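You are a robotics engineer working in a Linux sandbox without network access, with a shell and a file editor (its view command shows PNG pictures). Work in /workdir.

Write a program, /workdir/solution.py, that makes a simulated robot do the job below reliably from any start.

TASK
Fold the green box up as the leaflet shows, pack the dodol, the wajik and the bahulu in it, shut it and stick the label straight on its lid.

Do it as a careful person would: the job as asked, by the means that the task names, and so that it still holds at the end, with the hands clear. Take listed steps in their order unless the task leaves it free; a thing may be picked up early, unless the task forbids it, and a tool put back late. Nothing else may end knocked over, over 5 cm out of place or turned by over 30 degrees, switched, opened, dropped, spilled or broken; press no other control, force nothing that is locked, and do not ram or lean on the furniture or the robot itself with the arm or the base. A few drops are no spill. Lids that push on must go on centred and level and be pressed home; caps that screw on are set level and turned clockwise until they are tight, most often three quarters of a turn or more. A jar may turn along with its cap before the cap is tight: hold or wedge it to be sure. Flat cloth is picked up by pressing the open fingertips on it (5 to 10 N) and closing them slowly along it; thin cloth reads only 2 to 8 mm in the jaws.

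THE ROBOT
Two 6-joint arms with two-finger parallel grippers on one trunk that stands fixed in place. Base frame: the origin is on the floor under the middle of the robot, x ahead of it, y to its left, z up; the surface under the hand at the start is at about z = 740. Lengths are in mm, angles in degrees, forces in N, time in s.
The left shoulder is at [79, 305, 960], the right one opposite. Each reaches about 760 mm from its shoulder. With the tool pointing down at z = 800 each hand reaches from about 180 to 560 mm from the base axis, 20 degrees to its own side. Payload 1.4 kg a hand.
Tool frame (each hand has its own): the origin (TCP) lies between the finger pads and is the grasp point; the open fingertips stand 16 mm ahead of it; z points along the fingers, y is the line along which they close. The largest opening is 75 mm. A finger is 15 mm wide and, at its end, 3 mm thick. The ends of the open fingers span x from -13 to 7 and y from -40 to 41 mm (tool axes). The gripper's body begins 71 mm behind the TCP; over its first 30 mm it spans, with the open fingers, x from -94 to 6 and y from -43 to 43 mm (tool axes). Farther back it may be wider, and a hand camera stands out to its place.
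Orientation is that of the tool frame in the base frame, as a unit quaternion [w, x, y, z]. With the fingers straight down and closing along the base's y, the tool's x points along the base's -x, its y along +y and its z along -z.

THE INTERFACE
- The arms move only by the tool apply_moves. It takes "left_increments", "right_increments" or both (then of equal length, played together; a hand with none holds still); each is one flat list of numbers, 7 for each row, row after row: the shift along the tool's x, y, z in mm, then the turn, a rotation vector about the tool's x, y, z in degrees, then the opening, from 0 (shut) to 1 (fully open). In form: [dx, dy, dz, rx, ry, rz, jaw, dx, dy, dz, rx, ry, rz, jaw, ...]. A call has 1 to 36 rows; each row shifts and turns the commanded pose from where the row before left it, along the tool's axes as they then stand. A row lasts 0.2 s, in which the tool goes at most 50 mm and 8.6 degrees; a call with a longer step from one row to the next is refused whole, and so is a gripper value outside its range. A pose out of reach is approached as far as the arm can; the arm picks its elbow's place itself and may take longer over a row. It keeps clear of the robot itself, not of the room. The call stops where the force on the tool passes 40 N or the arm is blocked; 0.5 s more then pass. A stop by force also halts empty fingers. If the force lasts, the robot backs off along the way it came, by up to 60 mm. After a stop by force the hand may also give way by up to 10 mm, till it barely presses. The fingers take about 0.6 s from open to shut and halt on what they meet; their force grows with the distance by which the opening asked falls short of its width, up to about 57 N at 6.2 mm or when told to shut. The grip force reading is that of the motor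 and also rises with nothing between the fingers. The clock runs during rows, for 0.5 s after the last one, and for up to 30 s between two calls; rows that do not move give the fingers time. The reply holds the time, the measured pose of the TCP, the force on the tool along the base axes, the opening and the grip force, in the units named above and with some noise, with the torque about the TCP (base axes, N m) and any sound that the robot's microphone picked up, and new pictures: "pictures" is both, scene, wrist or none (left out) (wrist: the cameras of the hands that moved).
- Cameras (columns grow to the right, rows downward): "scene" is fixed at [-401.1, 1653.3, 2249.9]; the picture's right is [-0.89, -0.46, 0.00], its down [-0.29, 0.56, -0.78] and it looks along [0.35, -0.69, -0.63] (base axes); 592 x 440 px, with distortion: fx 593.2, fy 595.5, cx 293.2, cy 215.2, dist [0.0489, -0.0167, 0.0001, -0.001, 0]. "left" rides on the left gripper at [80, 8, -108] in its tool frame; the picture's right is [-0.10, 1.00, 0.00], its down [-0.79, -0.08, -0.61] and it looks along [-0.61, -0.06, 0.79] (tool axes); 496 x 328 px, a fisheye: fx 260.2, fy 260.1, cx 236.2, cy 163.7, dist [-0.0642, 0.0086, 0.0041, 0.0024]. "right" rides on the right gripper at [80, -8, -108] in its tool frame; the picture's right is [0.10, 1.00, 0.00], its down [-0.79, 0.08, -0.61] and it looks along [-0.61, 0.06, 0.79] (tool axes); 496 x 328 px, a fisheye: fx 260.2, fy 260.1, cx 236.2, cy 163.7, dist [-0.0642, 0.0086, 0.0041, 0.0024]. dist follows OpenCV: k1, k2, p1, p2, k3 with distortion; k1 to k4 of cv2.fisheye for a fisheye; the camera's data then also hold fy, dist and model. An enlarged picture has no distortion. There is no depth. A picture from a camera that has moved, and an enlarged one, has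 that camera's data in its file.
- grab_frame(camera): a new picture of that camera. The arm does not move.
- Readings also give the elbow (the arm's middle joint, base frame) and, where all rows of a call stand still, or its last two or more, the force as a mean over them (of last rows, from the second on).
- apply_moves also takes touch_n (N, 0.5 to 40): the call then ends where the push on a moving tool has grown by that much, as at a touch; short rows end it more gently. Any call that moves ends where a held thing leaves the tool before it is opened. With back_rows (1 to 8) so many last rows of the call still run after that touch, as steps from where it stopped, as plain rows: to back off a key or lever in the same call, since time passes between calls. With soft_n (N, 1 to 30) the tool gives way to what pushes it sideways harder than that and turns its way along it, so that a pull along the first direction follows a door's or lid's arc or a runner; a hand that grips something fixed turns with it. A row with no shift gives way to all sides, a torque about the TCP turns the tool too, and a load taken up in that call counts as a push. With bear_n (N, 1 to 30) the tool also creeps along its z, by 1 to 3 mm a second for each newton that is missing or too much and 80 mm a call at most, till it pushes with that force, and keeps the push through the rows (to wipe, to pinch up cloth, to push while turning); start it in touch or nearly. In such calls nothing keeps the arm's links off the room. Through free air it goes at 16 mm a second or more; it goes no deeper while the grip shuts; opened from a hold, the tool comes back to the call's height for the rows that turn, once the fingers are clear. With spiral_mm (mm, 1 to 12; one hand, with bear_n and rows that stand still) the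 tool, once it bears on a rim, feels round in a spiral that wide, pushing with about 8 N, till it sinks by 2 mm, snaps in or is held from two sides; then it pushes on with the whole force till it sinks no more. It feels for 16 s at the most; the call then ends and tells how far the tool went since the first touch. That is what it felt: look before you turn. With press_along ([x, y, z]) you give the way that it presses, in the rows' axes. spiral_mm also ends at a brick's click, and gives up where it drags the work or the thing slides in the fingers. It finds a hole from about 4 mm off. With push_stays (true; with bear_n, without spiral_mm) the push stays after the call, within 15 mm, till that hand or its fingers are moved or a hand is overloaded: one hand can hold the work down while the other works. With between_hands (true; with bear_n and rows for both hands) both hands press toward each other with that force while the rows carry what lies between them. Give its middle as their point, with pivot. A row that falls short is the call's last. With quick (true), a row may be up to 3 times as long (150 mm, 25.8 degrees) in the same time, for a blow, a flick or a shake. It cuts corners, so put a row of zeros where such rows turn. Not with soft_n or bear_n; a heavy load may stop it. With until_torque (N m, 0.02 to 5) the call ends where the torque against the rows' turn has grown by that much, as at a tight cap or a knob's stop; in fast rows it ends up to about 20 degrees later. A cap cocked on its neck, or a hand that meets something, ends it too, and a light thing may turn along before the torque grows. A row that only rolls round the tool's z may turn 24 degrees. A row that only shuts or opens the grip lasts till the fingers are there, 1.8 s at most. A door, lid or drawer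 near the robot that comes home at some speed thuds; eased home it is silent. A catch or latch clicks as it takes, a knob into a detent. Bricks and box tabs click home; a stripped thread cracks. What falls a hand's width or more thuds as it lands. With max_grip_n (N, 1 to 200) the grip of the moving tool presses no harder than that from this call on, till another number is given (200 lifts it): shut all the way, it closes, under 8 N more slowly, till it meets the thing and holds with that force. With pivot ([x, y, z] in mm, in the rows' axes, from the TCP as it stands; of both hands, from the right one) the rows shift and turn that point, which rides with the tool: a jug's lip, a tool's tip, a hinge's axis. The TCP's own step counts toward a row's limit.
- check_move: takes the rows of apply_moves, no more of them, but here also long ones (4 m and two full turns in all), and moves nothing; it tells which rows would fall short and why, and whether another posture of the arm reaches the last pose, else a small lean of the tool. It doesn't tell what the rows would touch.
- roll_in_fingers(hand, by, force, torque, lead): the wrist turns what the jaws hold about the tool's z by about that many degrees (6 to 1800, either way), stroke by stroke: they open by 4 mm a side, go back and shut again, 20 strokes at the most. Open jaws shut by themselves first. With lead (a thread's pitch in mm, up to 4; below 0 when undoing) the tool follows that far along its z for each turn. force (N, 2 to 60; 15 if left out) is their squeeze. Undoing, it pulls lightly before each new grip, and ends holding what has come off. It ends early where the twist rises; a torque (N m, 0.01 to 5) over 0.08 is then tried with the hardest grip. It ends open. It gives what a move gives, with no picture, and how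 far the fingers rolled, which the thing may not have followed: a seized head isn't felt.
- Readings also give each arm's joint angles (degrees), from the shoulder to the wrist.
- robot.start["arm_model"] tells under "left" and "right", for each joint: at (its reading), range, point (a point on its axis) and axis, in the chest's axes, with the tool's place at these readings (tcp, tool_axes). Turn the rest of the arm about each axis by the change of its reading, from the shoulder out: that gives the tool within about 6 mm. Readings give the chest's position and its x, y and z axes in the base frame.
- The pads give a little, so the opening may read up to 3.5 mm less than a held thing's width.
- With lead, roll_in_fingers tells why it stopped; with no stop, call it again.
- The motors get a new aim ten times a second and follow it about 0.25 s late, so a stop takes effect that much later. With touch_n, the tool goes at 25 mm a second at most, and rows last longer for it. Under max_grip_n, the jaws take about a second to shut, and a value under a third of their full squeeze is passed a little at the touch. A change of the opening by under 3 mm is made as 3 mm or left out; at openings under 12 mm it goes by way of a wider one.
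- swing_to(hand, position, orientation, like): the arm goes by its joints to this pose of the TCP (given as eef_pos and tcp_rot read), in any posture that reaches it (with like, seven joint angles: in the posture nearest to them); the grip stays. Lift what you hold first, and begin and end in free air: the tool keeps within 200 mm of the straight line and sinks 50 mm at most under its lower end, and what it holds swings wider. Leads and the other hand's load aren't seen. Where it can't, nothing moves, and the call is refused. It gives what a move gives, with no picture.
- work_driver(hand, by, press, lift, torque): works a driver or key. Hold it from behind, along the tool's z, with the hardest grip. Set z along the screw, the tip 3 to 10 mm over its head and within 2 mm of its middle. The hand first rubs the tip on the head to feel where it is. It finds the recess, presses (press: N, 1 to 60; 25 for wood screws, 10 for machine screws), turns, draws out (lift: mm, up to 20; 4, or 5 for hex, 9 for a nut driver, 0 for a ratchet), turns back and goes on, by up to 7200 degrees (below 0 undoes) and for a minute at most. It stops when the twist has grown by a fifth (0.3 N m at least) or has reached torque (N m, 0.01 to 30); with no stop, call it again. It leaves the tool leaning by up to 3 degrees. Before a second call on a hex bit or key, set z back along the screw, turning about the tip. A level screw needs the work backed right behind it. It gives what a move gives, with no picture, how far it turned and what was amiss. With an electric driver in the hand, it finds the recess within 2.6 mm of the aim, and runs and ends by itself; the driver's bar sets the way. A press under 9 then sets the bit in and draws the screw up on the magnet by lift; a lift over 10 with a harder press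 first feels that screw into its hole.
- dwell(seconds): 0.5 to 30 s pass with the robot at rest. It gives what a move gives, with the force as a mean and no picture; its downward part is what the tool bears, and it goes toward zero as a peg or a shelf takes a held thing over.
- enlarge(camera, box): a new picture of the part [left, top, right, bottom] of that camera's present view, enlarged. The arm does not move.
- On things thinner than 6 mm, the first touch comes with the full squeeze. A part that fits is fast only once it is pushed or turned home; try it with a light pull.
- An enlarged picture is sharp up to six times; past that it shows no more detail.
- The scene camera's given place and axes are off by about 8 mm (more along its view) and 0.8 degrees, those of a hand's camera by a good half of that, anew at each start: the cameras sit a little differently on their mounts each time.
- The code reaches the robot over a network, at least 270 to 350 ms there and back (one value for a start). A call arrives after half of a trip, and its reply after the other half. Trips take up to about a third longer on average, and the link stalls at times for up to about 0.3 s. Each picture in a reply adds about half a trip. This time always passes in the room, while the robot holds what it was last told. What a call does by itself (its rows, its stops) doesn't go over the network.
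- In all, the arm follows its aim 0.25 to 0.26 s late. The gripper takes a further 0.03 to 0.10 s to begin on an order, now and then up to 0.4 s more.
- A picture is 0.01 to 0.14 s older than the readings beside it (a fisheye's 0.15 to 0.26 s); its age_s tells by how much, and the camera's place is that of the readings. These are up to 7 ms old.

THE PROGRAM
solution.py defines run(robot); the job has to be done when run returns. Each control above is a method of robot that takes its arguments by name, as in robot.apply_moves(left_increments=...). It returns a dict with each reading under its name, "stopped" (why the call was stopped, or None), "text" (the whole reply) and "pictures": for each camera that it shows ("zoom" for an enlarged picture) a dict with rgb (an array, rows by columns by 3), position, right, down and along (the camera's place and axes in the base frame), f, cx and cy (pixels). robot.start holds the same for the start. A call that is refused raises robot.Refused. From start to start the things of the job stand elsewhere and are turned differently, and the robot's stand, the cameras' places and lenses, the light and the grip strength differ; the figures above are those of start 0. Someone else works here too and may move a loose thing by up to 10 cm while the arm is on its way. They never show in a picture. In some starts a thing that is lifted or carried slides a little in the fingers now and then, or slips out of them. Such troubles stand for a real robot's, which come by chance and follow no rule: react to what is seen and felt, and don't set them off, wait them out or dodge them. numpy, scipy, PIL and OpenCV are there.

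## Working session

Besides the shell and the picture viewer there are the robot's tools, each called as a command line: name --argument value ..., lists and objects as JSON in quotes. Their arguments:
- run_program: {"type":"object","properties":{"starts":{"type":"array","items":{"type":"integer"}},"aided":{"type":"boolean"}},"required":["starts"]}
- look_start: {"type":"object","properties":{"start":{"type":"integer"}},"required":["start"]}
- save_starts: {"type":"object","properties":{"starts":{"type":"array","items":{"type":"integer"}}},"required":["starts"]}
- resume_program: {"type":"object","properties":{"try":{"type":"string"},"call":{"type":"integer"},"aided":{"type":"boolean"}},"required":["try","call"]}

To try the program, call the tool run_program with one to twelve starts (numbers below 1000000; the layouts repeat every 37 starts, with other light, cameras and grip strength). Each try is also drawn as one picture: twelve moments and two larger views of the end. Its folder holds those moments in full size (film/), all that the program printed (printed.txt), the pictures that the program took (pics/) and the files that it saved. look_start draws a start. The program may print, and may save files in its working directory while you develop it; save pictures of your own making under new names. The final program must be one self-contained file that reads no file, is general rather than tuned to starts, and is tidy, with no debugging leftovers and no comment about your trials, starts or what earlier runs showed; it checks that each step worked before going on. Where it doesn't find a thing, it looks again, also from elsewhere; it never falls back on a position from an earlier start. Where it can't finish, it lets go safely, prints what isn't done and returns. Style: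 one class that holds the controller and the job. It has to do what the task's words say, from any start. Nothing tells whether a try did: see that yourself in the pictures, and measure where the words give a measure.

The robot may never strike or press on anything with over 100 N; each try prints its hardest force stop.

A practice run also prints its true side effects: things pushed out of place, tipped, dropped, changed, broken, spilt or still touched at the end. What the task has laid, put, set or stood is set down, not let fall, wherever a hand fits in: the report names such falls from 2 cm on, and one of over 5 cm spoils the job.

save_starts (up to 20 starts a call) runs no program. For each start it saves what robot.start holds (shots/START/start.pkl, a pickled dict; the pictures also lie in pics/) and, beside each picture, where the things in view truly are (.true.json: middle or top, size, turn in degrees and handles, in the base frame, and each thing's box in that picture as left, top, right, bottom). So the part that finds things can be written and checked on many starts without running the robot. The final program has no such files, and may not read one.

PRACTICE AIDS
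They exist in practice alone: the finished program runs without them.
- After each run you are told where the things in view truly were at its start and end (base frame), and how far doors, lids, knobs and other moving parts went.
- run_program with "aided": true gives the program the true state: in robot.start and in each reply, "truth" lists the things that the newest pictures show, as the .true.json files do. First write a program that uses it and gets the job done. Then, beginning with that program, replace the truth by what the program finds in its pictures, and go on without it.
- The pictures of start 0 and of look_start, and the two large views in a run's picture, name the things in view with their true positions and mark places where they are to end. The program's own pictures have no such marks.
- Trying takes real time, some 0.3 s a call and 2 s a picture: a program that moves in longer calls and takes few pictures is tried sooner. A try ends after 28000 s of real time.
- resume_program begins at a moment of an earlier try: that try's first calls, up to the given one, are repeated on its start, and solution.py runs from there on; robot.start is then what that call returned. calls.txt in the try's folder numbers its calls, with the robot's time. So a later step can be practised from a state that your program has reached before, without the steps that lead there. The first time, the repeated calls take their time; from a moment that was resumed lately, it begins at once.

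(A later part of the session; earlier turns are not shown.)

```bash
cd /workdir && cat src/40_fold.py
```

```text
    # ---------------------------------------------------------------- folding

    @staticmethod
    def set_by(rest, angle, seconds=0):
        """Where a crease rests after it has been held at an angle."""
        slack = YIELD * np.exp(-seconds / CREEP)
        return min(rest, SET_SHARE * (angle + slack)) if angle < -slack else max(rest, SET_SHARE * (angle - slack))

    def moment(self, name, angle, rest=None):
        """The moment (N mm) that holds a crease at an angle."""
        return CREASE * self.panels[name].length * (angle - self.set_by(self.angles[name] if rest is None else rest, angle))

    def flap_angle(self, name):
        return self.angles[name] + (self.angles[name.replace("inner", "top")] if "inner" in name else 0)

    @staticmethod
    def flap_at(name, angle):
        """The crease angles that turn a flap. An inner wall turns about two creases."""
        top = angle ** 3 / 180 ** 2 / 2
        return {name: angle - top, name.replace("inner", "top"): top} if "inner" in name else {name: angle}

    def ears(self, name):
        return [child for child, panel in self.panels.items() if panel.parent == name and "ear" in child]

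    def kin(self, name):
        """The panels that fingers may touch when they take a flap."""
        return [name, self.panels[name].parent, *(ear for ear in self.ears(name) if self.angles[ear] < 20)]

    def lever_step(self, name, top):
        """One finger presses on a flat flap's crease, the other takes its edge, and the hand tips it up."""
        panel, (length, spots) = self.panels[name], FLAPS[name]
        spot, flip, lean = choices(spots, (1, -1), (0, 8, -8))
        crease, x = panel.hinge + panel.axis * spot[:, None] + Z * HALF_CARD, panel.axis * flip[:, None]
        turns = aimed(-Z * cos(lean[:, None]) + x * sin(lean[:, None]), x)
        outward = np.sign(turns[:, :, 1] @ panel.way)
        rest = max(self.flap_angle(name), 0)
        depth = length * sin(rest)

        def on(angle, along, up=0, jaw=None, share=1.0, **more):
            heel = along * (np.exp(1j * np.radians(angle)) if along > 0 else 1)
            span = length * np.exp(1j * np.radians(angle)) - heel
            jaw = jaw or np.sqrt(abs(span) ** 2 - depth ** 2)
            tilt = np.degrees(np.angle(span) - np.arcsin(depth / abs(span))) - 3
            at = np.c_[-6.3 * np.sign(lean), -outward * jaw / 2, 0 * lean]
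            goal = placed(spin(panel.axis, tilt) @ turns, crease + panel.way * heel.real + Z * (heel.imag + up), at)
            return to(goal, jaw=jaw, at=at * (1, share, 1), angles={name: angle}, **more)

        start, share = length * cos(rest) + 6.5 - OPEN, self.random.uniform(0.5, 0.75)
        lift = [on(rest + top * t, min(start + 2.5, -3) * (1 - t)) for t in np.linspace(0, 1, 7)[1:]]
        step = self.step(
            "lever " + name, self.lever, abs(lean) / 1.5, self.kin(name),
            above=[on(rest, start, 50, OPEN)], near=[on(rest, start, 9, OPEN)],
            press=[on(rest, start, 0, OPEN, 0.2, force=-3 * Z, rows=2), to(rows=2),
                   on(rest, start, 0, OPEN, share, force=-LEVER_PRESS * Z, rows=2), on(rest, start + 2.5, share=share, rows=4)],
            lift=lift, leave=[on(rest + top, -6, 0, OPEN, force=0 * Z, rows=2), on(rest + top / 2, -8, 8, OPEN), on(rest + 8, start, 60, OPEN)])
        step.phases["lift"] = [dict(way, jaw=0) for way in [dict(step.phases["press"][-1], rows=2), *lift]]
        step.seconds = 8
        step.after, step.disturbs = {name: self.set_by(rest, rest + top, step.seconds)}, self.ears(name)
        return step

    def lever(self, job):
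        self.begin(job)
        self.play(job, "near")
        self.settle(job.hand)
        self.play(job, "press", max_grip_n=200)
        self.play(job, "lift", max_grip_n=self.random.uniform(9, 12.5))
        self.wait(job.step.seconds)
        self.play(job, "leave", max_grip_n=200)

    def pinch_ways(self, name, spots, leans, angle=90.0, depth=30.0, held=False):
        """Waypoints that close a hand on a raised flap and stand it at an angle; the grip on it; the costs."""
        panel, rest = self.panels[name], self.flap_angle(name)
        length = FLAPS[name][0]
        spot, flip, lean = choices(spots, (1, -1), leans)
        x = panel.axis * flip[:, None]
        turns = aimed(-panel.way * cos(lean[:, None]) + x * sin(lean[:, None]), x)
        outward = -np.sign(turns[:, 2, 1])
        frame = self.folded(self.flap_at(name, angle))[name]

        def at_edge(a, deep, jaw, clear=0, **more):
            edge = carry(self.folded(self.flap_at(name, a))[name], panel.hinge + panel.way * length + panel.axis * spot[:, None])
            at = np.c_[-6.3 * np.sign(lean), outward * (jaw / 2 - clear), 0 * lean]
            goal = placed(frame[:3, :3] @ turns, edge - frame[:3, :3] @ panel.way * deep, at)
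            low = 2 - goal[:, 2, 3] + abs(goal[:, 2, 1]) * jaw / 2 + abs(goal[:, 2, 0]) * 6.3
            return to(goal @ shift(np.outer(np.maximum(low, 0) / goal[:, 2, 2].clip(max=-0.3), Z)), jaw=jaw,
                      angles=self.flap_at(name, a), **more)

        if rest < angle - 22:
            depth = min(depth, length * sin(rest))
            stages = np.linspace(rest, angle, 2 + int((angle - rest) / 11))
            spans = depth / np.tan(np.radians(stages + 90 - angle))
            wide = min(spans[0] + 28, OPEN)
            ways = [at_edge(rest, deep, wide, 12) for deep in (-22, depth)]
            ways += [at_edge(a, depth, np.clip(span + 4, 14, wide - 8), -1.5, force=-PINCH_PRESS * Z, rows=2) for a, span in zip(stages, spans)]
        else:
            slant = depth * np.tan(np.radians(min(rest - angle, 55)))
            ways = [at_edge(rest, deep, 36 + abs(slant), 18 + max(slant, 0)) for deep in (-22, depth)]
        ways += [to(rows=2), at_edge(angle, depth, 0, rows=3), to(force=-PINCH_PRESS * Z * (not held), rows=2)]
        return ways, inv(frame) @ ways[-2]["goal"], abs(lean) / 5 + abs(angle - 90) / 8

    def pinch(self, job):
        h, thick = job.hand, 5 + 8 * ("outer" in job.step.title)
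        self.play(job, "pinch", max_grip_n=200)
        for _ in range(2):
            if self.width(h) > thick:
                self.await_jaws(h)
            if self.width(h) > thick:
                self.move({h: to(jaw=self.width(h) + 8, rows=3)})
                self.settle(h, times=1)
                self.move({h: to(jaw=0, rows=5)})
        if not 0.8 < self.width(h) < thick + 3:
            raise Snag("the flap is not in the fingers")
        planned = self.arms[job.hand].goal
        off = self.where(job.hand)[:3, 3] - planned[:3, 3]
        job.place, job.slip = shift(off * (1, 1, 0)) @ job.place, shift(planned[2, :3] * off[2])

    def letting_go(self, name, grip, angles):
        frame = self.folded(angles)[name]
        along = frame[:3, :3] @ self.panels[name].way
        return [to(frame @ grip, jaw=0, angles=angles, force=0 * Z), to(jaw=34, rows=2), to(shift(along * 55) @ frame @ grip)]

    def fold_step(self, name, peak, seconds, angle):
        """A hand pinches a raised flap and bends it over, against the table."""
        ways, grip, costs = self.pinch_ways(name, FLAPS[name][1], (0, 15, -15, 30, -30, 42, -42), angle)
        rest = self.set_by(self.flap_angle(name), peak - 15 * ("inner" in name), seconds)

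        def at(a):
            angles = self.flap_at(name, a)
            frame = self.folded(angles)[name]
            moment = self.moment(name, angles[name]) * (a > rest)
            hinge = carry(inv(grip), self.panels[name].hinge + self.panels[name].axis * (grip[:, :3, 3] @ self.panels[name].axis)[:, None, None])
            lever = (inv(frame @ grip)[:, :3, :3] @ self.panels[name].way) * -moment / PINCH_PRESS
            return to(frame @ grip, jaw=0, angles=angles, force=-PINCH_PRESS * Z, at=hinge[:, 0] + lever)

        loose = max(min(angle, rest + 35), rest)
        step = self.step(
            f"fold {name} from {angle} to {peak}", self.fold, costs, self.kin(name), above=ways[:1], pinch=ways[1:],
            over=[at(a) for a in np.linspace(angle, peak, 2 + int((peak - angle) / 14))[1:]],
            back=[at(a) for a in np.linspace(peak, loose, 2 + int((peak - loose) / 20))[1:]],
            leave=self.letting_go(name, grip, self.flap_at(name, loose)))
        step.seconds, step.after = seconds, self.flap_at(name, rest)
        step.disturbs = self.ears(name)
        return step

    def fold(self, job):
        self.begin(job)
        self.pinch(job)
        self.play(job, "over")
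        if job.step.seconds:
            self.settle(job.hand, times=1, within=4)
            self.wait(job.step.seconds)
        self.play(job, "back")
        self.play(job, "leave")

    def handles(self):
        """Grips on the standing flaps, by which the box can be slid."""
        steps, flat = [], self.angles["back"] < 70
        for name, cost in (("front", 0), *((h + " inner", 12 * flat) for h in HANDS), ("tuck", 24)):
            rest = self.flap_angle(name)
            if rest < 13 or self.folded()[self.panels[name].line[-2 - ("inner" in name)]][2, 2] < cos(12):
                continue
            extras = {56: 0, 64: 0, 76: 20, 88: 30} if rest < 30 or cost else {90: 0, 70: 0} if rest < 70 else {90: 0}
            for angle, extra in extras.items():
                ways, grip, costs = self.pinch_ways(name, FLAPS[name][1], (0, 17, -17, 32, -32), angle)
                steps.append(self.step("slide by " + name, self.slide, costs + cost + extra + 14 * (rest < 30), self.kin(name),
                                       above=ways[:1], pinch=ways[1:], leave=self.letting_go(name, grip, self.flap_at(name, angle))))
                steps[-1].after = self.flap_at(name, self.set_by(rest, angle, 6))
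                if 32 < self.angles["back"] < 66:
                    steps[-1].after["back"] = min(self.angles["back"], 45)
                steps[-1].disturbs = ["back"] * (32 < self.angles["back"] < 86)
        return steps + [self.wall_handle(side) for side in HANDS if self.flap_angle(side + " inner") > 170]

    def wall_handle(self, side, press=PINCH_PRESS):
        y, flip, lean = choices((0, -14, -28), (1, -1), (0, 17, -17, 32, -32))
        x = Y * flip[:, None]
        goals = pose(aimed(-Z * cos(lean[:, None]) + x * sin(lean[:, None]), x), np.c_[0 * y - 95 * SIDE[side], y, 0 * y + 42])
        return self.step(f"slide by {side} outer", self.slide, abs(lean) / 5 + abs(y) / 12, self.side_wall(side),
                         above=[to(shift(0, 0, 48) @ goals, jaw=36)],
                         pinch=[to(goals, force=-press * Z * (press > PINCH_PRESS)), to(rows=2), to(jaw=0, rows=3), to(force=-press * Z, rows=2)],
                         leave=[to(force=0 * Z), to(jaw=34, rows=2), to(shift(0, 0, 55) @ goals)])

    def steadied(self, step, side):
        """Has the other hand hold the box by the far side wall during a step, if that wall stands."""
        if self.flap_angle(OTHER[side] + " inner") > 165:
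            step.holders, step.hold = self.wall_handle(OTHER[side], PINCH_HOLD), PINCH_HOLD
        return step

    def side_wall(self, side):
        return [name for name in self.panels if side in name and "wing" not in name]

    def against(self, name, angles, turns, points):
        """Poses in which shut fingers lie against the outer face of a panel, and how far they had to give way."""
        panel, frame = self.panels[name], self.folded(angles)[name]
        goals = pose(turns, carry(frame, points))
        balls, radii = carry(inv(frame) @ goals, self.fingers[:, :3]), self.fingers[:, 3]
        inside = (balls[..., :2] @ panel.normals.T < panel.limits + radii[:, None]).all(-1)
        depth = np.where(inside, balls[..., 2] + radii, 0).max(-1)
        goals = shift(-frame[:3, 2] * depth[:, None]) @ goals
        goals[:, 2, 3] = np.maximum(goals[:, 2, 3], 8)
        return goals, depth

    def push_step(self, name, peak, seconds):
        """Shut fingers push a standing flap over, while the other hand holds the box."""
        panel, rest = self.panels[name], self.angles[name]
        if "ear" in name:
            radius, spots = 40, (82 * np.sign(panel.outline[0, 1]) * panel.axis[1],)
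        else:
            radius, spots = FLAPS[name][0] - 16, FLAPS[name][1]
        turns, tilts = uprights((14, 28, 40, 50))
        k, spot, follow = choices(range(len(turns)), spots, (0, 0.4, 0.8) if "ear" in name else (0,))
        axis = self.folded()[name][:3, :3] @ panel.axis
        points = (panel.hinge + panel.way * radius + panel.axis * spot[:, None]) * (1, 1, 0)
        after = self.set_by(rest, peak, seconds)
        depths = []

        def at(a, clear=0, up=0, share=None):
            along = (panel.parent == "back" and share is None and not clear) * (90 - self.angles["back"] if name == "lid" else 6 * cos(a))
            angles = {name: a, "back": self.angles["back"] + along}
            goals, depth = self.against(name, angles, spin(axis, follow * (a - peak)) @ turns[k], points)
            normal = self.folded(angles)[name][:3, 2]
            depths.append(depth)
            force = self.moment(name, a) if share is None else self.moment(name, peak) * share
            return to(shift(-unit(normal * (1, 1, 0.01)) * clear) @ goals @ shift(0, 0, -up), jaw=0, angles=angles, force=normal * force / radius)

        start, angles = [at(rest, 18, 55), at(rest, 14)], np.linspace(rest, peak, 10)
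        over = [at(a) for a in angles]
        step = self.step(
            "push " + name, self.push, tilts[k] / 5 + np.max(depths, 0) / 3, (name,), True, above=start[:1],
            over=start[1:] + over,
            leave=[at(after + (peak - after) * t, share=t) for t in (0.66, 0.33, 0)] + [at(after - 4, 8, share=0), at(after - 4, 8, 65, 0)])
        step.holds, step.after = dict(over=seconds), {name: after}
        step.disturbs = [panel.parent, name.split()[0] + " wing"] if "ear" in name else ()
        return step

    def back_step(self, meet):
        """Shut fingers push the back wall over from behind. Until they meet it at an angle, the hand brushes the lid along."""
        panel, rest, peak = self.panels["back"], self.angles["back"], 144
        turns, tilts = uprights((14, 26, 38))
        k, spot = choices(range(len(turns)), (0, 32, -32, 60, -60, 80, -80))
        points = panel.hinge * Y + 48 * Y + X * spot[:, None]
        after, meet = self.set_by(rest, peak, WALL_TIME), max(meet, rest)

        def at(a, share):
            angles = {"back": a, "lid": max(self.angles["lid"], 4) + max(a - 115, 0) / 6}
            force = self.folded(angles)["back"][:3, 2] * self.moment("back", peak) * share / 30
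            return to(self.against("back", angles, turns[k], points)[0], jaw=0, angles=angles, force=force)

        first = at(meet, 0)["goal"]
        balls, radii = self.hand_balls("left", first, 0), self.radii[:len(self.hand)]
        behind = np.minimum(balls[..., 2] / np.tan(np.radians(rest - 3)), 168 * cos(rest - 3) + 58 * max(cos(rest - 3 + self.angles["tuck"]), 0))
< truncated lines 252-253 >
...ft(0, 45 * cos(rest), 45) @ clear, jaw=0, force=0 * Z)
        step = self.step(
            "push back", self.push, tilts[k] / 8 + abs(spot) / 30, ("back", "lid"), True, above=[above],
            over=[to(clear)] + [at(a, (a - 55) / (peak - 55)) for a in np.linspace(meet, peak, 5)],
            leave=[at(a, (a - after) / (peak - after)) for a in np.linspace(peak, meet, 3)[1:]]
            + [to(clear, force=0 * Z, angles={}), dict(above, angles={})])
        step.holds, step.after, step.disturbs = dict(over=WALL_TIME), {"back": after}, ["lid", *self.ears("back")]
        step.hold = 18.0
        for slabs in step.slabs:
            slabs.update({name: (frame, low - 11 * X, high + 11 * X) for name, (frame, low, high) in slabs.items() if "wing" in name})
        return step

    def push(self, job):
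        self.begin(job)
        self.hold(job)
        self.bend(job)

    def linked(self, name, grip, angles, rests, press=0.0):
        """A waypoint for a hand that holds a panel and bends the parallel creases that lead to it."""
        frames, axis = self.folded(angles), self.panels[name].axis
        rests.update({k: self.set_by(rest, angles[k]) for k, rest in rests.items()})
        hinges = np.array([carry(frames[k], self.panels[k].hinge) for k in rests])
        moments = np.array([self.moment(k, angles[k], rest) for k, rest in rests.items()])
        levers, goal = np.cross(axis, hinges[-1] - hinges), frames[name] @ grip
        force = np.linalg.solve(levers.T @ levers + 150 * np.eye(3), levers.T @ (moments - moments[-1]) - 150 * press * Z)
        point = hinges[-1] + np.cross(force, axis) * moments[-1] / max(force @ force, 4) + axis * (goal[:, :3, 3] @ axis)[:, None]
        return to(goal, jaw=0, angles=angles, force=force, at=carry(inv(goal), point[:, None])[:, 0])

    def lift_step(self, slope, peak, last):
        """A hand takes the tuck and draws lid and back wall up by it, like one taut strut.

        It first gives the lid's crease a little set, without which the lid's weight would pull the standing wall back.
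        """
        back, lid = self.angles["back"], self.angles["lid"]
        slope = max(slope, back + lid + self.angles["tuck"] - 10)
        ways, grip, costs = self.pinch_ways("tuck", (0, 28, -28, 52, -52), (0, 14, -14, 28, -28, 40, -40), slope - back - lid, 34, True)

        def at(a, pull, bow=0):
            angles = {"back": a, "lid": lid + bow + (a - back) / 11 * (pull > 1)}
            angles["tuck"] = np.interp(a + 0.6 * bow, (back, back + 45, peak), (slope, slope + 14, last)) - a - angles["lid"]
            frame = self.folded(angles)["lid"][:3, :3]
            force = (0, pull, bow / 20) if bow else (0, pull * min(a / 60, 1), self.moment("back", a) / 200 * (pull > 1) + 0.2)
            return to(self.folded(angles)["tuck"] @ grip, jaw=0, angles=angles, force=frame @ force)

        rest = self.set_by(back, peak)
        bowed = [at(back, -5, LID_BOW * t) for t in (0.25, 0.5, 0.75, 1)] * (back < 13)
        leave = [at(a, 1) for a in np.linspace(peak, rest + 8, 4)[1:]]
        step = self.step("lift the lid", self.bend_by_pinch, costs, ("tuck",), True, above=ways[:1], pinch=ways[1:],
                         bow=bowed, over=[at(a, 2.5) for a in np.linspace(back, peak, 10)[2:]],
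                         leave=leave + self.letting_go("tuck", grip, leave[-1]["angles"]))
        step.holds, step.after, step.disturbs = dict(bow=2, over=0) if bowed else dict(over=0), {"back": rest - 12}, ["lid", "tuck", *self.ears("back")]
        return step

    def bend_by_pinch(self, job):
        self.begin(job)
        self.hold(job)
        self.pinch(job)
        self.bend(job)

    def raise_step(self, side, slope):
        """A hand pinches an inner wall and stands its outer wall up."""
        name, outer = side + " inner", side + " outer"
        ways, grip, costs = self.pinch_ways(name, (0, 22, -22), (0, 15, -15, 28, -28, 40, -40))
        fold = self.flap_angle(name)

        def at(a, top):
            return {outer: a, **self.flap_at(name, top - a)}

        rests = {k: self.angles[k] for k in (outer, name)}
        over = [self.linked(name, grip, at(92 * t, 90 + (slope - 90) * t), rests, PINCH_PRESS) for t in np.linspace(0, 1, 8)[1:]]
        rest = self.set_by(0, 92, 4)
        step = self.step(
            "raise " + side, self.bend_by_pinch, costs + (120 - slope) / 3, (name,), True, above=ways[:1], pinch=ways[1:],
            over=over, leave=self.letting_go(name, grip, at(rest + 4, min(rest + fold, slope))))
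        step.holds, step.after = dict(over=4), {outer: rest}
        return self.steadied(step, side)

    def roll_step(self, side, lag=None):
        """One finger rolls the inner wall in and the other backs the outer wall. The hand leans along
        the wall so far that its palm then bears on the wall's top and presses the tabs home."""
        name, outer = side + " inner", side + " outer"
        panel, fold, start = self.panels[name], self.flap_angle(name), self.angles[outer]
        lean, tilt = choices((44, 48, 52), (25, 15) if fold < 85 else (32, 26))
        turns = aimed(-Z * cos(lean[:, None]) + Y * sin(lean[:, None]), -Y)
        spot = Y * (RIDGE_SPOT - turns @ PALM * Y)

        def at(a, bent, radius, jaw, share, push=0, clear=0, up=0, finger=name, **more):
            angles = {outer: a, **self.flap_at(name, bent)}
            frame = self.folded(angles)[finger]
            point = carry(frame, self.panels[finger].hinge * X + panel.way * radius + spot)
            tip = np.array([6.3, SIDE[side] * (jaw / 2 if finger == outer else -jaw / 2 - 2.7 * (a + bent < 170)), 0])
            goal = placed(spin(panel.axis, -tilt * share) @ turns, point + panel.way * clear + Z * up, tip)
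            return to(goal, jaw=jaw, angles=angles, at=tip, force=frame[:3, 2] * push, **more)

        def palm(up, jaw, down=0, **more):
            goal = placed(turns, panel.way * 95 + RIDGE_SPOT * Y + Z * (WALL + 5 + up), PALM)
            return to(goal, jaw=jaw, angles={outer: 90, **self.flap_at(name, 180), "front": 90}, at=PALM,
                      force=0.3 * Y * max(down - 10, 0) - Z * down, **more)

        if fold < 85:
            above = at(start, fold, 31, 66, 1, clear=14, up=45)
            over = [at(start, fold, 31, 66, 1, clear=14), at((start + 84) / 2, fold + 6, 32, 66, 1, 0.6),
                    at(85, max(fold + 12, 58), 35, 66, 1, 1), at(89, max(fold + 16, 74), 39, 66, 1, 1.5), at(90, 92, 43, 62, 1, 1.5)]
        else:
            above = at(start, fold, 49, OPEN, 1, clear=22, up=45, finger=outer)
            over = [at(a, fold, 49, OPEN, 1, push, clear, finger=outer) for a, push, clear in ((start, 0, 22), (start, 1, 0), (72, 1, 0), (88, 1, 0))]
        down = [at(90, bent, radius, jaw, share, push, rows=3)
                for bent, radius, jaw, share, push in ((106, 46, 54, 1, 1.5), (120, 50, 50, 0.5, 2), (135, 54, 45, 0.2, 3), (144, 57, 41, 0, 4))
                if bent > min(fold, 110)]
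        step = self.step(
            "roll " + side, self.roll, (lean - 44) / 2 + (tilt.max() - tilt) / 3, self.side_wall(side), True,
            above=[above], over=over, down=down + [to(rows=2)],
            squeeze=[at(90, 154, 54, 31, 0, 3, rows=2), at(90, 165, 50, 20, 0, 3, rows=2), palm(5, 0, 2, rows=5)],
            press=[palm(2, LOOSE, 2, rows=4), palm(0, LOOSE, 8, rows=2), palm(0, LOOSE, RIDGE_PRESS, rows=4)],
            leave=[palm(0, LOOSE, rows=4), palm(4, 30, rows=2), palm(80, 30)])
        step.palm, step.lag, step.disturbs = palm, lag, ["front", "back", side + " front ear", side + " back ear"]
        step.home = {outer: 90, side + " top": 80, name: 100, **dict.fromkeys(step.disturbs[2:], 90)}
        step.after, *step.mishaps = ({outer: a, side + " top": top, name: bent}
                                     for a, top, bent in ((51, 35, 72), (51, 10, 68), (85, 45, 87), (90, 81, 99)))
        return self.steadied(step, side)

    def roll(self, job):
        h, palm = job.hand, job.step.palm
        self.begin(job)
        self.hold(job)
        self.clicks = 0
        for phase in ("over", "down", "squeeze"):
            self.play(job, phase, max_grip_n=200)
        for _ in range(6):
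            if self.width(h) > 9.5:
                wider = max(self.width(h) + 7, 18)
                self.play(job, [palm(0, wider, 3, rows=3), palm(0, wider, 11, rows=3), palm(0, 0, 8, rows=6)])
        if 7 < self.width(h) < 14:
            self.press_tabs(job)
        if self.clicks:
            self.angles.update(job.step.home, front=88, back=88)
            self.unsure = {name: doubt for name, doubt in self.unsure.items() if name not in job.step.home}
            job.step.after = job.step.mishaps = {}
        self.play(job, "leave")
        self.end(job)

    def press_tabs(self, job):
        """Presses the wall's top down till the tabs stand on the floor and its crease has set. The fingers then close just
        so far that the tabs are over their slots, since a squeeze would bind them, and the palm presses till they click."""
        h, palm, share = job.hand, job.step.palm, 1.0

        def press(jaw, *waits):
            nonlocal share
            for seconds in waits:
                with suppress(Snag):
                    seconds or self.clicks or self.play(job, [palm(0, jaw, SHOVE * share, lag=SHOVE_LAG * share)], quick=True)
                for _ in range(3 * bool(seconds and not self.clicks)):
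                    with suppress(Snag):
                        self.play(job, [palm(0, jaw, RIDGE_PRESS * share, lag=LONGEST_LAG * share, rows=4)])
                        self.wait(seconds)
                        break
                    share = max(share - 0.08, 0.76)

        for attempt in range(9):
            jaw, light = SNUG + (0, -0.3, 0.3)[attempt % 3], (13, 9, 16)[attempt % 3]
            self.play(job, [palm(0, LOOSE, 6, rows=5)])
            press(LOOSE, *((10, 0, 6, 0, 6) if attempt % 4 == 0 else (3,)))
            self.clicks or self.play(job, [palm(0, LOOSE, light, rows=4), palm(0, jaw, light, rows=10)])
            if self.reply[h + "_gripper_force"] < 12 and self.width(h) < SNUG + 0.8:
                press(jaw, 6, 0, 5, 0, 3)
            if self.clicks or (attempt > 3 and self.width(h) > LOOSE + 2):
                return

    def flap_steps(self, name, enough, peak=0, seconds=0):
        """The steps, each with its rank, that bring a flap nearer to standing."""
        angle = self.flap_angle(name)
        if angle > enough:
            return []
        if angle < 13:
            return [(rank, self.lever_step, name, top) for rank, top in ((2, 48), (4, 38), (12, 28))]
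        if angle < 38:
            return [(rank, self.fold_step, name, top, seconds * (top == peak), start)
                    for rank, start, top in ((0, 56, peak), (0.5, 56, 95), (2, 66, peak), (2.5, 66, 100), (9, 84, 95))]
        return [(0, self.fold_step, name, peak, seconds, start) for start in (90, 72)] + [(1, self.push_step, name, peak, seconds)]

    def side_steps(self, side):
        """The steps, each with its rank, that bring a side wall on once its ears are in."""
        if self.angles[side + " outer"] > 40:
            return [(0, self.roll_step, side, LONGEST_LAG + 8), (10, self.roll_step, side)] * int(self.flap_angle(side + " inner") < 170)
        return self.flap_steps(side + " inner", 35, 112) or [(0, self.raise_step, side, slope) for slope in (120, 100)]

    def folding_steps(self):
        """The steps that can come next, each with its rank. There are none once the tray stands."""
        a, steps = self.angles, []
        flat = [side for side in HANDS if a[side + " outer"] < 20]
        if a["back"] < 13:
            steps = [step for name in ("left inner", "right inner", "tuck") for step in self.flap_steps(name, 13)]
            steps += self.flap_steps("front", 78, 142, WALL_TIME)
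        if len(flat) == 2:
            if not steps and a["back"] < 32:
                steps = [(0, self.lift_step, 56, 120, 116), (1, self.lift_step, 56, 113, 104), (3, self.lift_step, 64, 113, 104)]
            if not steps and a["back"] < 74 and max(a[ear] for ear in self.ears("back")) < 25:
                steps = [(0, self.back_step, 104), (3, self.back_step, 117)]
            if not steps and max(a[ear] for ear in self.ears("front")) < 25:
                steps = self.flap_steps("front", 76, 142, WALL_TIME)
        ears = [[f"{side} {end} ear" for end in ("back", "front") if a[f"{side} {end} ear"] < 57] for side in flat]
        steps = steps or [(rank, self.push_step, names[0], peak, 10) for names in ears if names for rank, peak in ((0, 126), (1, 112))]
        begun = [side for side in HANDS if 35 < self.flap_angle(side + " inner") < 170 and side not in flat]
        if not steps and begun and a["back"] < 72 and a["lid"] < 8 and self.failures.get("push lid", 0) < 2:
            steps = [(0, self.push_step, "lid", 30, 6)] + [(10, *step[1:]) for step in self.side_steps(begun[0])]
        steps = steps or [step for side in begun or HANDS for step in self.side_steps(side)]
        return [(rank, make(*args)) for rank, make, *args in steps]

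    def advance(self, steps, move=False):
        """Does the best of some steps that can be done. Where there is no good one, or if told to, it moves the box.

        Tells whether a step ran to its end.
        """
        ranked = sorted(((rank + 3 * self.failures.get(step.title, 0), step) for rank, step in steps), key=lambda s: s[0])

        def first(steps):
            return next(filter(None, (self.arrange(step, self.box) for step in steps if not move)), None)

        safe = self.box_room(self.box[None])[0, -2:].min() > -20
        job = (safe and first(step for rank, step in ranked if rank < 10) or self.shift_for([step for rank, step in steps if rank < 10])
               or first(step for rank, step in ranked))
        if not job:
            self.slack, self.margins = min(self.slack + 4, 32), {title: margin // 2 for title, margin in self.margins.items()}
            raise Snag("no step can be done with the box where it is")
        before, ended = dict(self.angles), not hasattr(job, "way")
        try:
            job.step.run(job)
        except Snag as snag:
            self.recover(snag)
            ended = False
            if "out of reach" in str(snag):
                self.margins[job.step.title] = self.margins.get(job.step.title, 0) + 6
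        self.inspect(job.hand, job.step.after, job.step.disturbs, job.step.mishaps)
        if hasattr(job, "way"):
            self.failures = {}
        elif all(abs(self.angles[name] - before[name]) < 3 for name in job.step.after):
            self.failures[job.step.title] = self.failures.get(job.step.title, 0) + 1
        if not hasattr(job, "way"):
            self.slack = 0
        return ended

    def fold_tray(self):
        steps = self.folding_steps()
        if steps:
            self.advance(steps)
        return not steps
```

```bash
cd /workdir && cat sim/s1.py; sed -n 1,60p sim/tr.py; cat dr.sh bgdry.sh; nohup ./bgdry.sh "0 5 7 9 13 15 17 21 24" v/out50.txt >/dev/null 2>&1 &
```

```text
"""s1.py state place stage tries"""
from tr import *
state, place, stage, n = eval(sys.argv[1]), eval(sys.argv[2]), sys.argv[3], int(sys.argv[4])
p, r = fresh(9, state, place, int(os.environ.get('SEED', 0)))
for i, k in enumerate(prog.SWEETS) if stage == 'shut_lid' else ():
    a = r.m.jnt_qposadr[r.m.body(k).jntadr[0]]; P = inv(p.offset) @ p.box @ planar((i - 1) * 54, 3, 0, 12.3); r.d.qpos[a:a + 3] = P[:3, 3] / 1e3; r.d.qpos[a + 3:a + 7] = Rotation.from_matrix(P[:3, :3]).as_quat()[[3, 0, 1, 2]]; p.note(k, p.box @ planar((i - 1) * 54, 3, 0, 0))
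for i in range(n):
    try:
        if getattr(p, stage)(): break
    except Exception: print(traceback.format_exc()[-300:])
    print(os.environ.get('TAG'), p.robot.n, {prog.short(k): (round(p.angles[k]), round(p.now(k))) for k in list(p.panels)[1:] if abs(p.now(k) - state.get(k.replace('left ', '').replace('right ', '').replace(' ', '_'), 0)) > 3})
keep(r)
"""Harness for single-step trials: from tr import *; p, r = fresh(start, angles, place)"""
import sys, os, time, pickle, traceback
os.environ['OPENBLAS_NUM_THREADS'] = '1'; sys.path.insert(0, '/workdir/sim'); import sim
from sim import *
d = '/workdir/sim/out/run_start9_' + os.environ.get('TAG', 't'); os.makedirs(d, exist_ok=True); os.chdir(d); open('prog.py', 'w').write(open('/workdir/solution.py').read()); sys.path.insert(0, d)
import prog
pre2 = dict(front=82); pre3 = dict(pre2, tuck=22); pre4 = dict(pre3, back=63, tuck=21); pre5 = dict(pre4, back=85); pre6 = dict(pre5, front_ear=70, back_ear=70)
pre6b = dict(pre6, inner=38, top=8); pre7 = dict(pre6, outer=90, top=90, inner=90, front=88, back=88, front_ear=90, back_ear=90); pre8 = dict(pre7, wing=86); pre9 = dict(pre8, tuck=88)
def fresh(n, angles, place, seed=0, clear=True):
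    state, r, calls = pickle.load(open(f'/workdir/sim/out/run_start{n}/ck0.pkl', 'rb')); p = prog.Dev(r)
    p.__dict__.update({a: b for a, b in state.items() if a not in ('robot', 'panels', 'edges', 'hand', 'fingers', 'radii', 'rim')}); p.robot.n = calls; p.random = np.random.default_rng(seed)
    r.film = True; r.log = prog.OUT; [vars(a).setdefault('adrift', False) for a in p.arms.values()]
    for name, v in angles.items():
        name = name.replace('_', ' ')
        for m in [name] if name in p.angles else ['left ' + name, 'right ' + name]: p.angles[m] = v; i = r.cn.index(m); r.d.qpos[r.ca[i]] = np.radians(v); r.rest[i] = v; p.unsure[m] = 3.
    for h in HANDS: p.park(h)
    r.m.jnt_range[r.m.joint('tuck').id][1] = np.radians(160)
    f = .13 / sum(r.m.body(k).mass[0] for k in p.panels)
    for k in p.panels: b = r.m.body(k).id; r.m.body_inertia[b] *= f; r.m.body_mass[b] *= f
    for k in prog.SWEETS: b = r.m.body(k).id; r.m.body_inertia[b] *= .02 / r.m.body_mass[b]; r.m.body_mass[b] = .02
    def setb(body, P): a = r.m.jnt_qposadr[r.m.body(body).jntadr[0]]; r.d.qpos[a:a + 3] = P[:3, 3] / 1e3; r.d.qpos[a + 3:a + 7] = Rotation.from_matrix(P[:3, :3]).as_quat()[[3, 0, 1, 2]]
    r.setb = setb if False else None
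    P = planar(*place, 740.05); setb('floor', inv(p.offset) @ P)
    if clear:
        for i, k in enumerate(prog.SWEETS): setb(k, planar(300 + 100 * i, 800, 0, 749.1)); p.note(k, None)
    r.d.qvel[:] = 0; mj.mj_forward(r.m, r.d); r.idle(1); p.box_places.append(np.array(place, float)); p.touched = True; p.adjust(); p.wait(.5); p.inspect('left', {})
    return p, r
def do(p, step, move=False):
    job = p.arrange(step, p.box)
    if not job: return None
    b0 = prog.true_place(p); ok = 'ok'
    try: job.step.run(job)
    except prog.Snag as e: ok = str(e)[:30]; p.recover(e)
    p.wait(.5); return job, ok, prog.true_place(p) - b0
def keep(r): pickle.dump(r.frames, open('frames.pkl', 'wb'))
def resume(n, k, tag=''):
    state, r, calls = pickle.load(open(f'/workdir/sim/out/run_start{n}{tag}/ck{k}.pkl', 'rb')); p = prog.Dev(r)
    p.__dict__.update({a: b for a, b in state.items() if a not in ('robot', 'panels', 'edges', 'hand', 'fingers', 'radii', 'rim')}); p.robot.n = calls; r.film = True; r.log = prog.OUT
    return p, r
def show(views, name='/workdir/v/f.png', cols=3):
    ims = [np.uint8(v.rgb * (0.6 + 0.4 * v.free[..., None])) for v in views if v is not None]
    while len(ims) % cols: ims.append(ims[0] * 0)
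    cv2.imwrite(name, np.vstack([np.hstack(ims[i:i + cols]) for i in range(0, len(ims), cols)])[..., ::-1])
#!/bin/bash
# dr.sh "starts" from stop
cd /workdir; python3 -c "print(*$1,sep='\n')" | xargs -P2 -I{} timeout ${T:-240} python3 dry.py "[{}]" $2 $3 > v/dry.txt 2>&1; sort -n v/dry.txt
#!/bin/bash
cd /workdir; for n in $1; do timeout 1500 nice -n 19 python3 dry.py "[$n]" >> $2 2>&1; done
```

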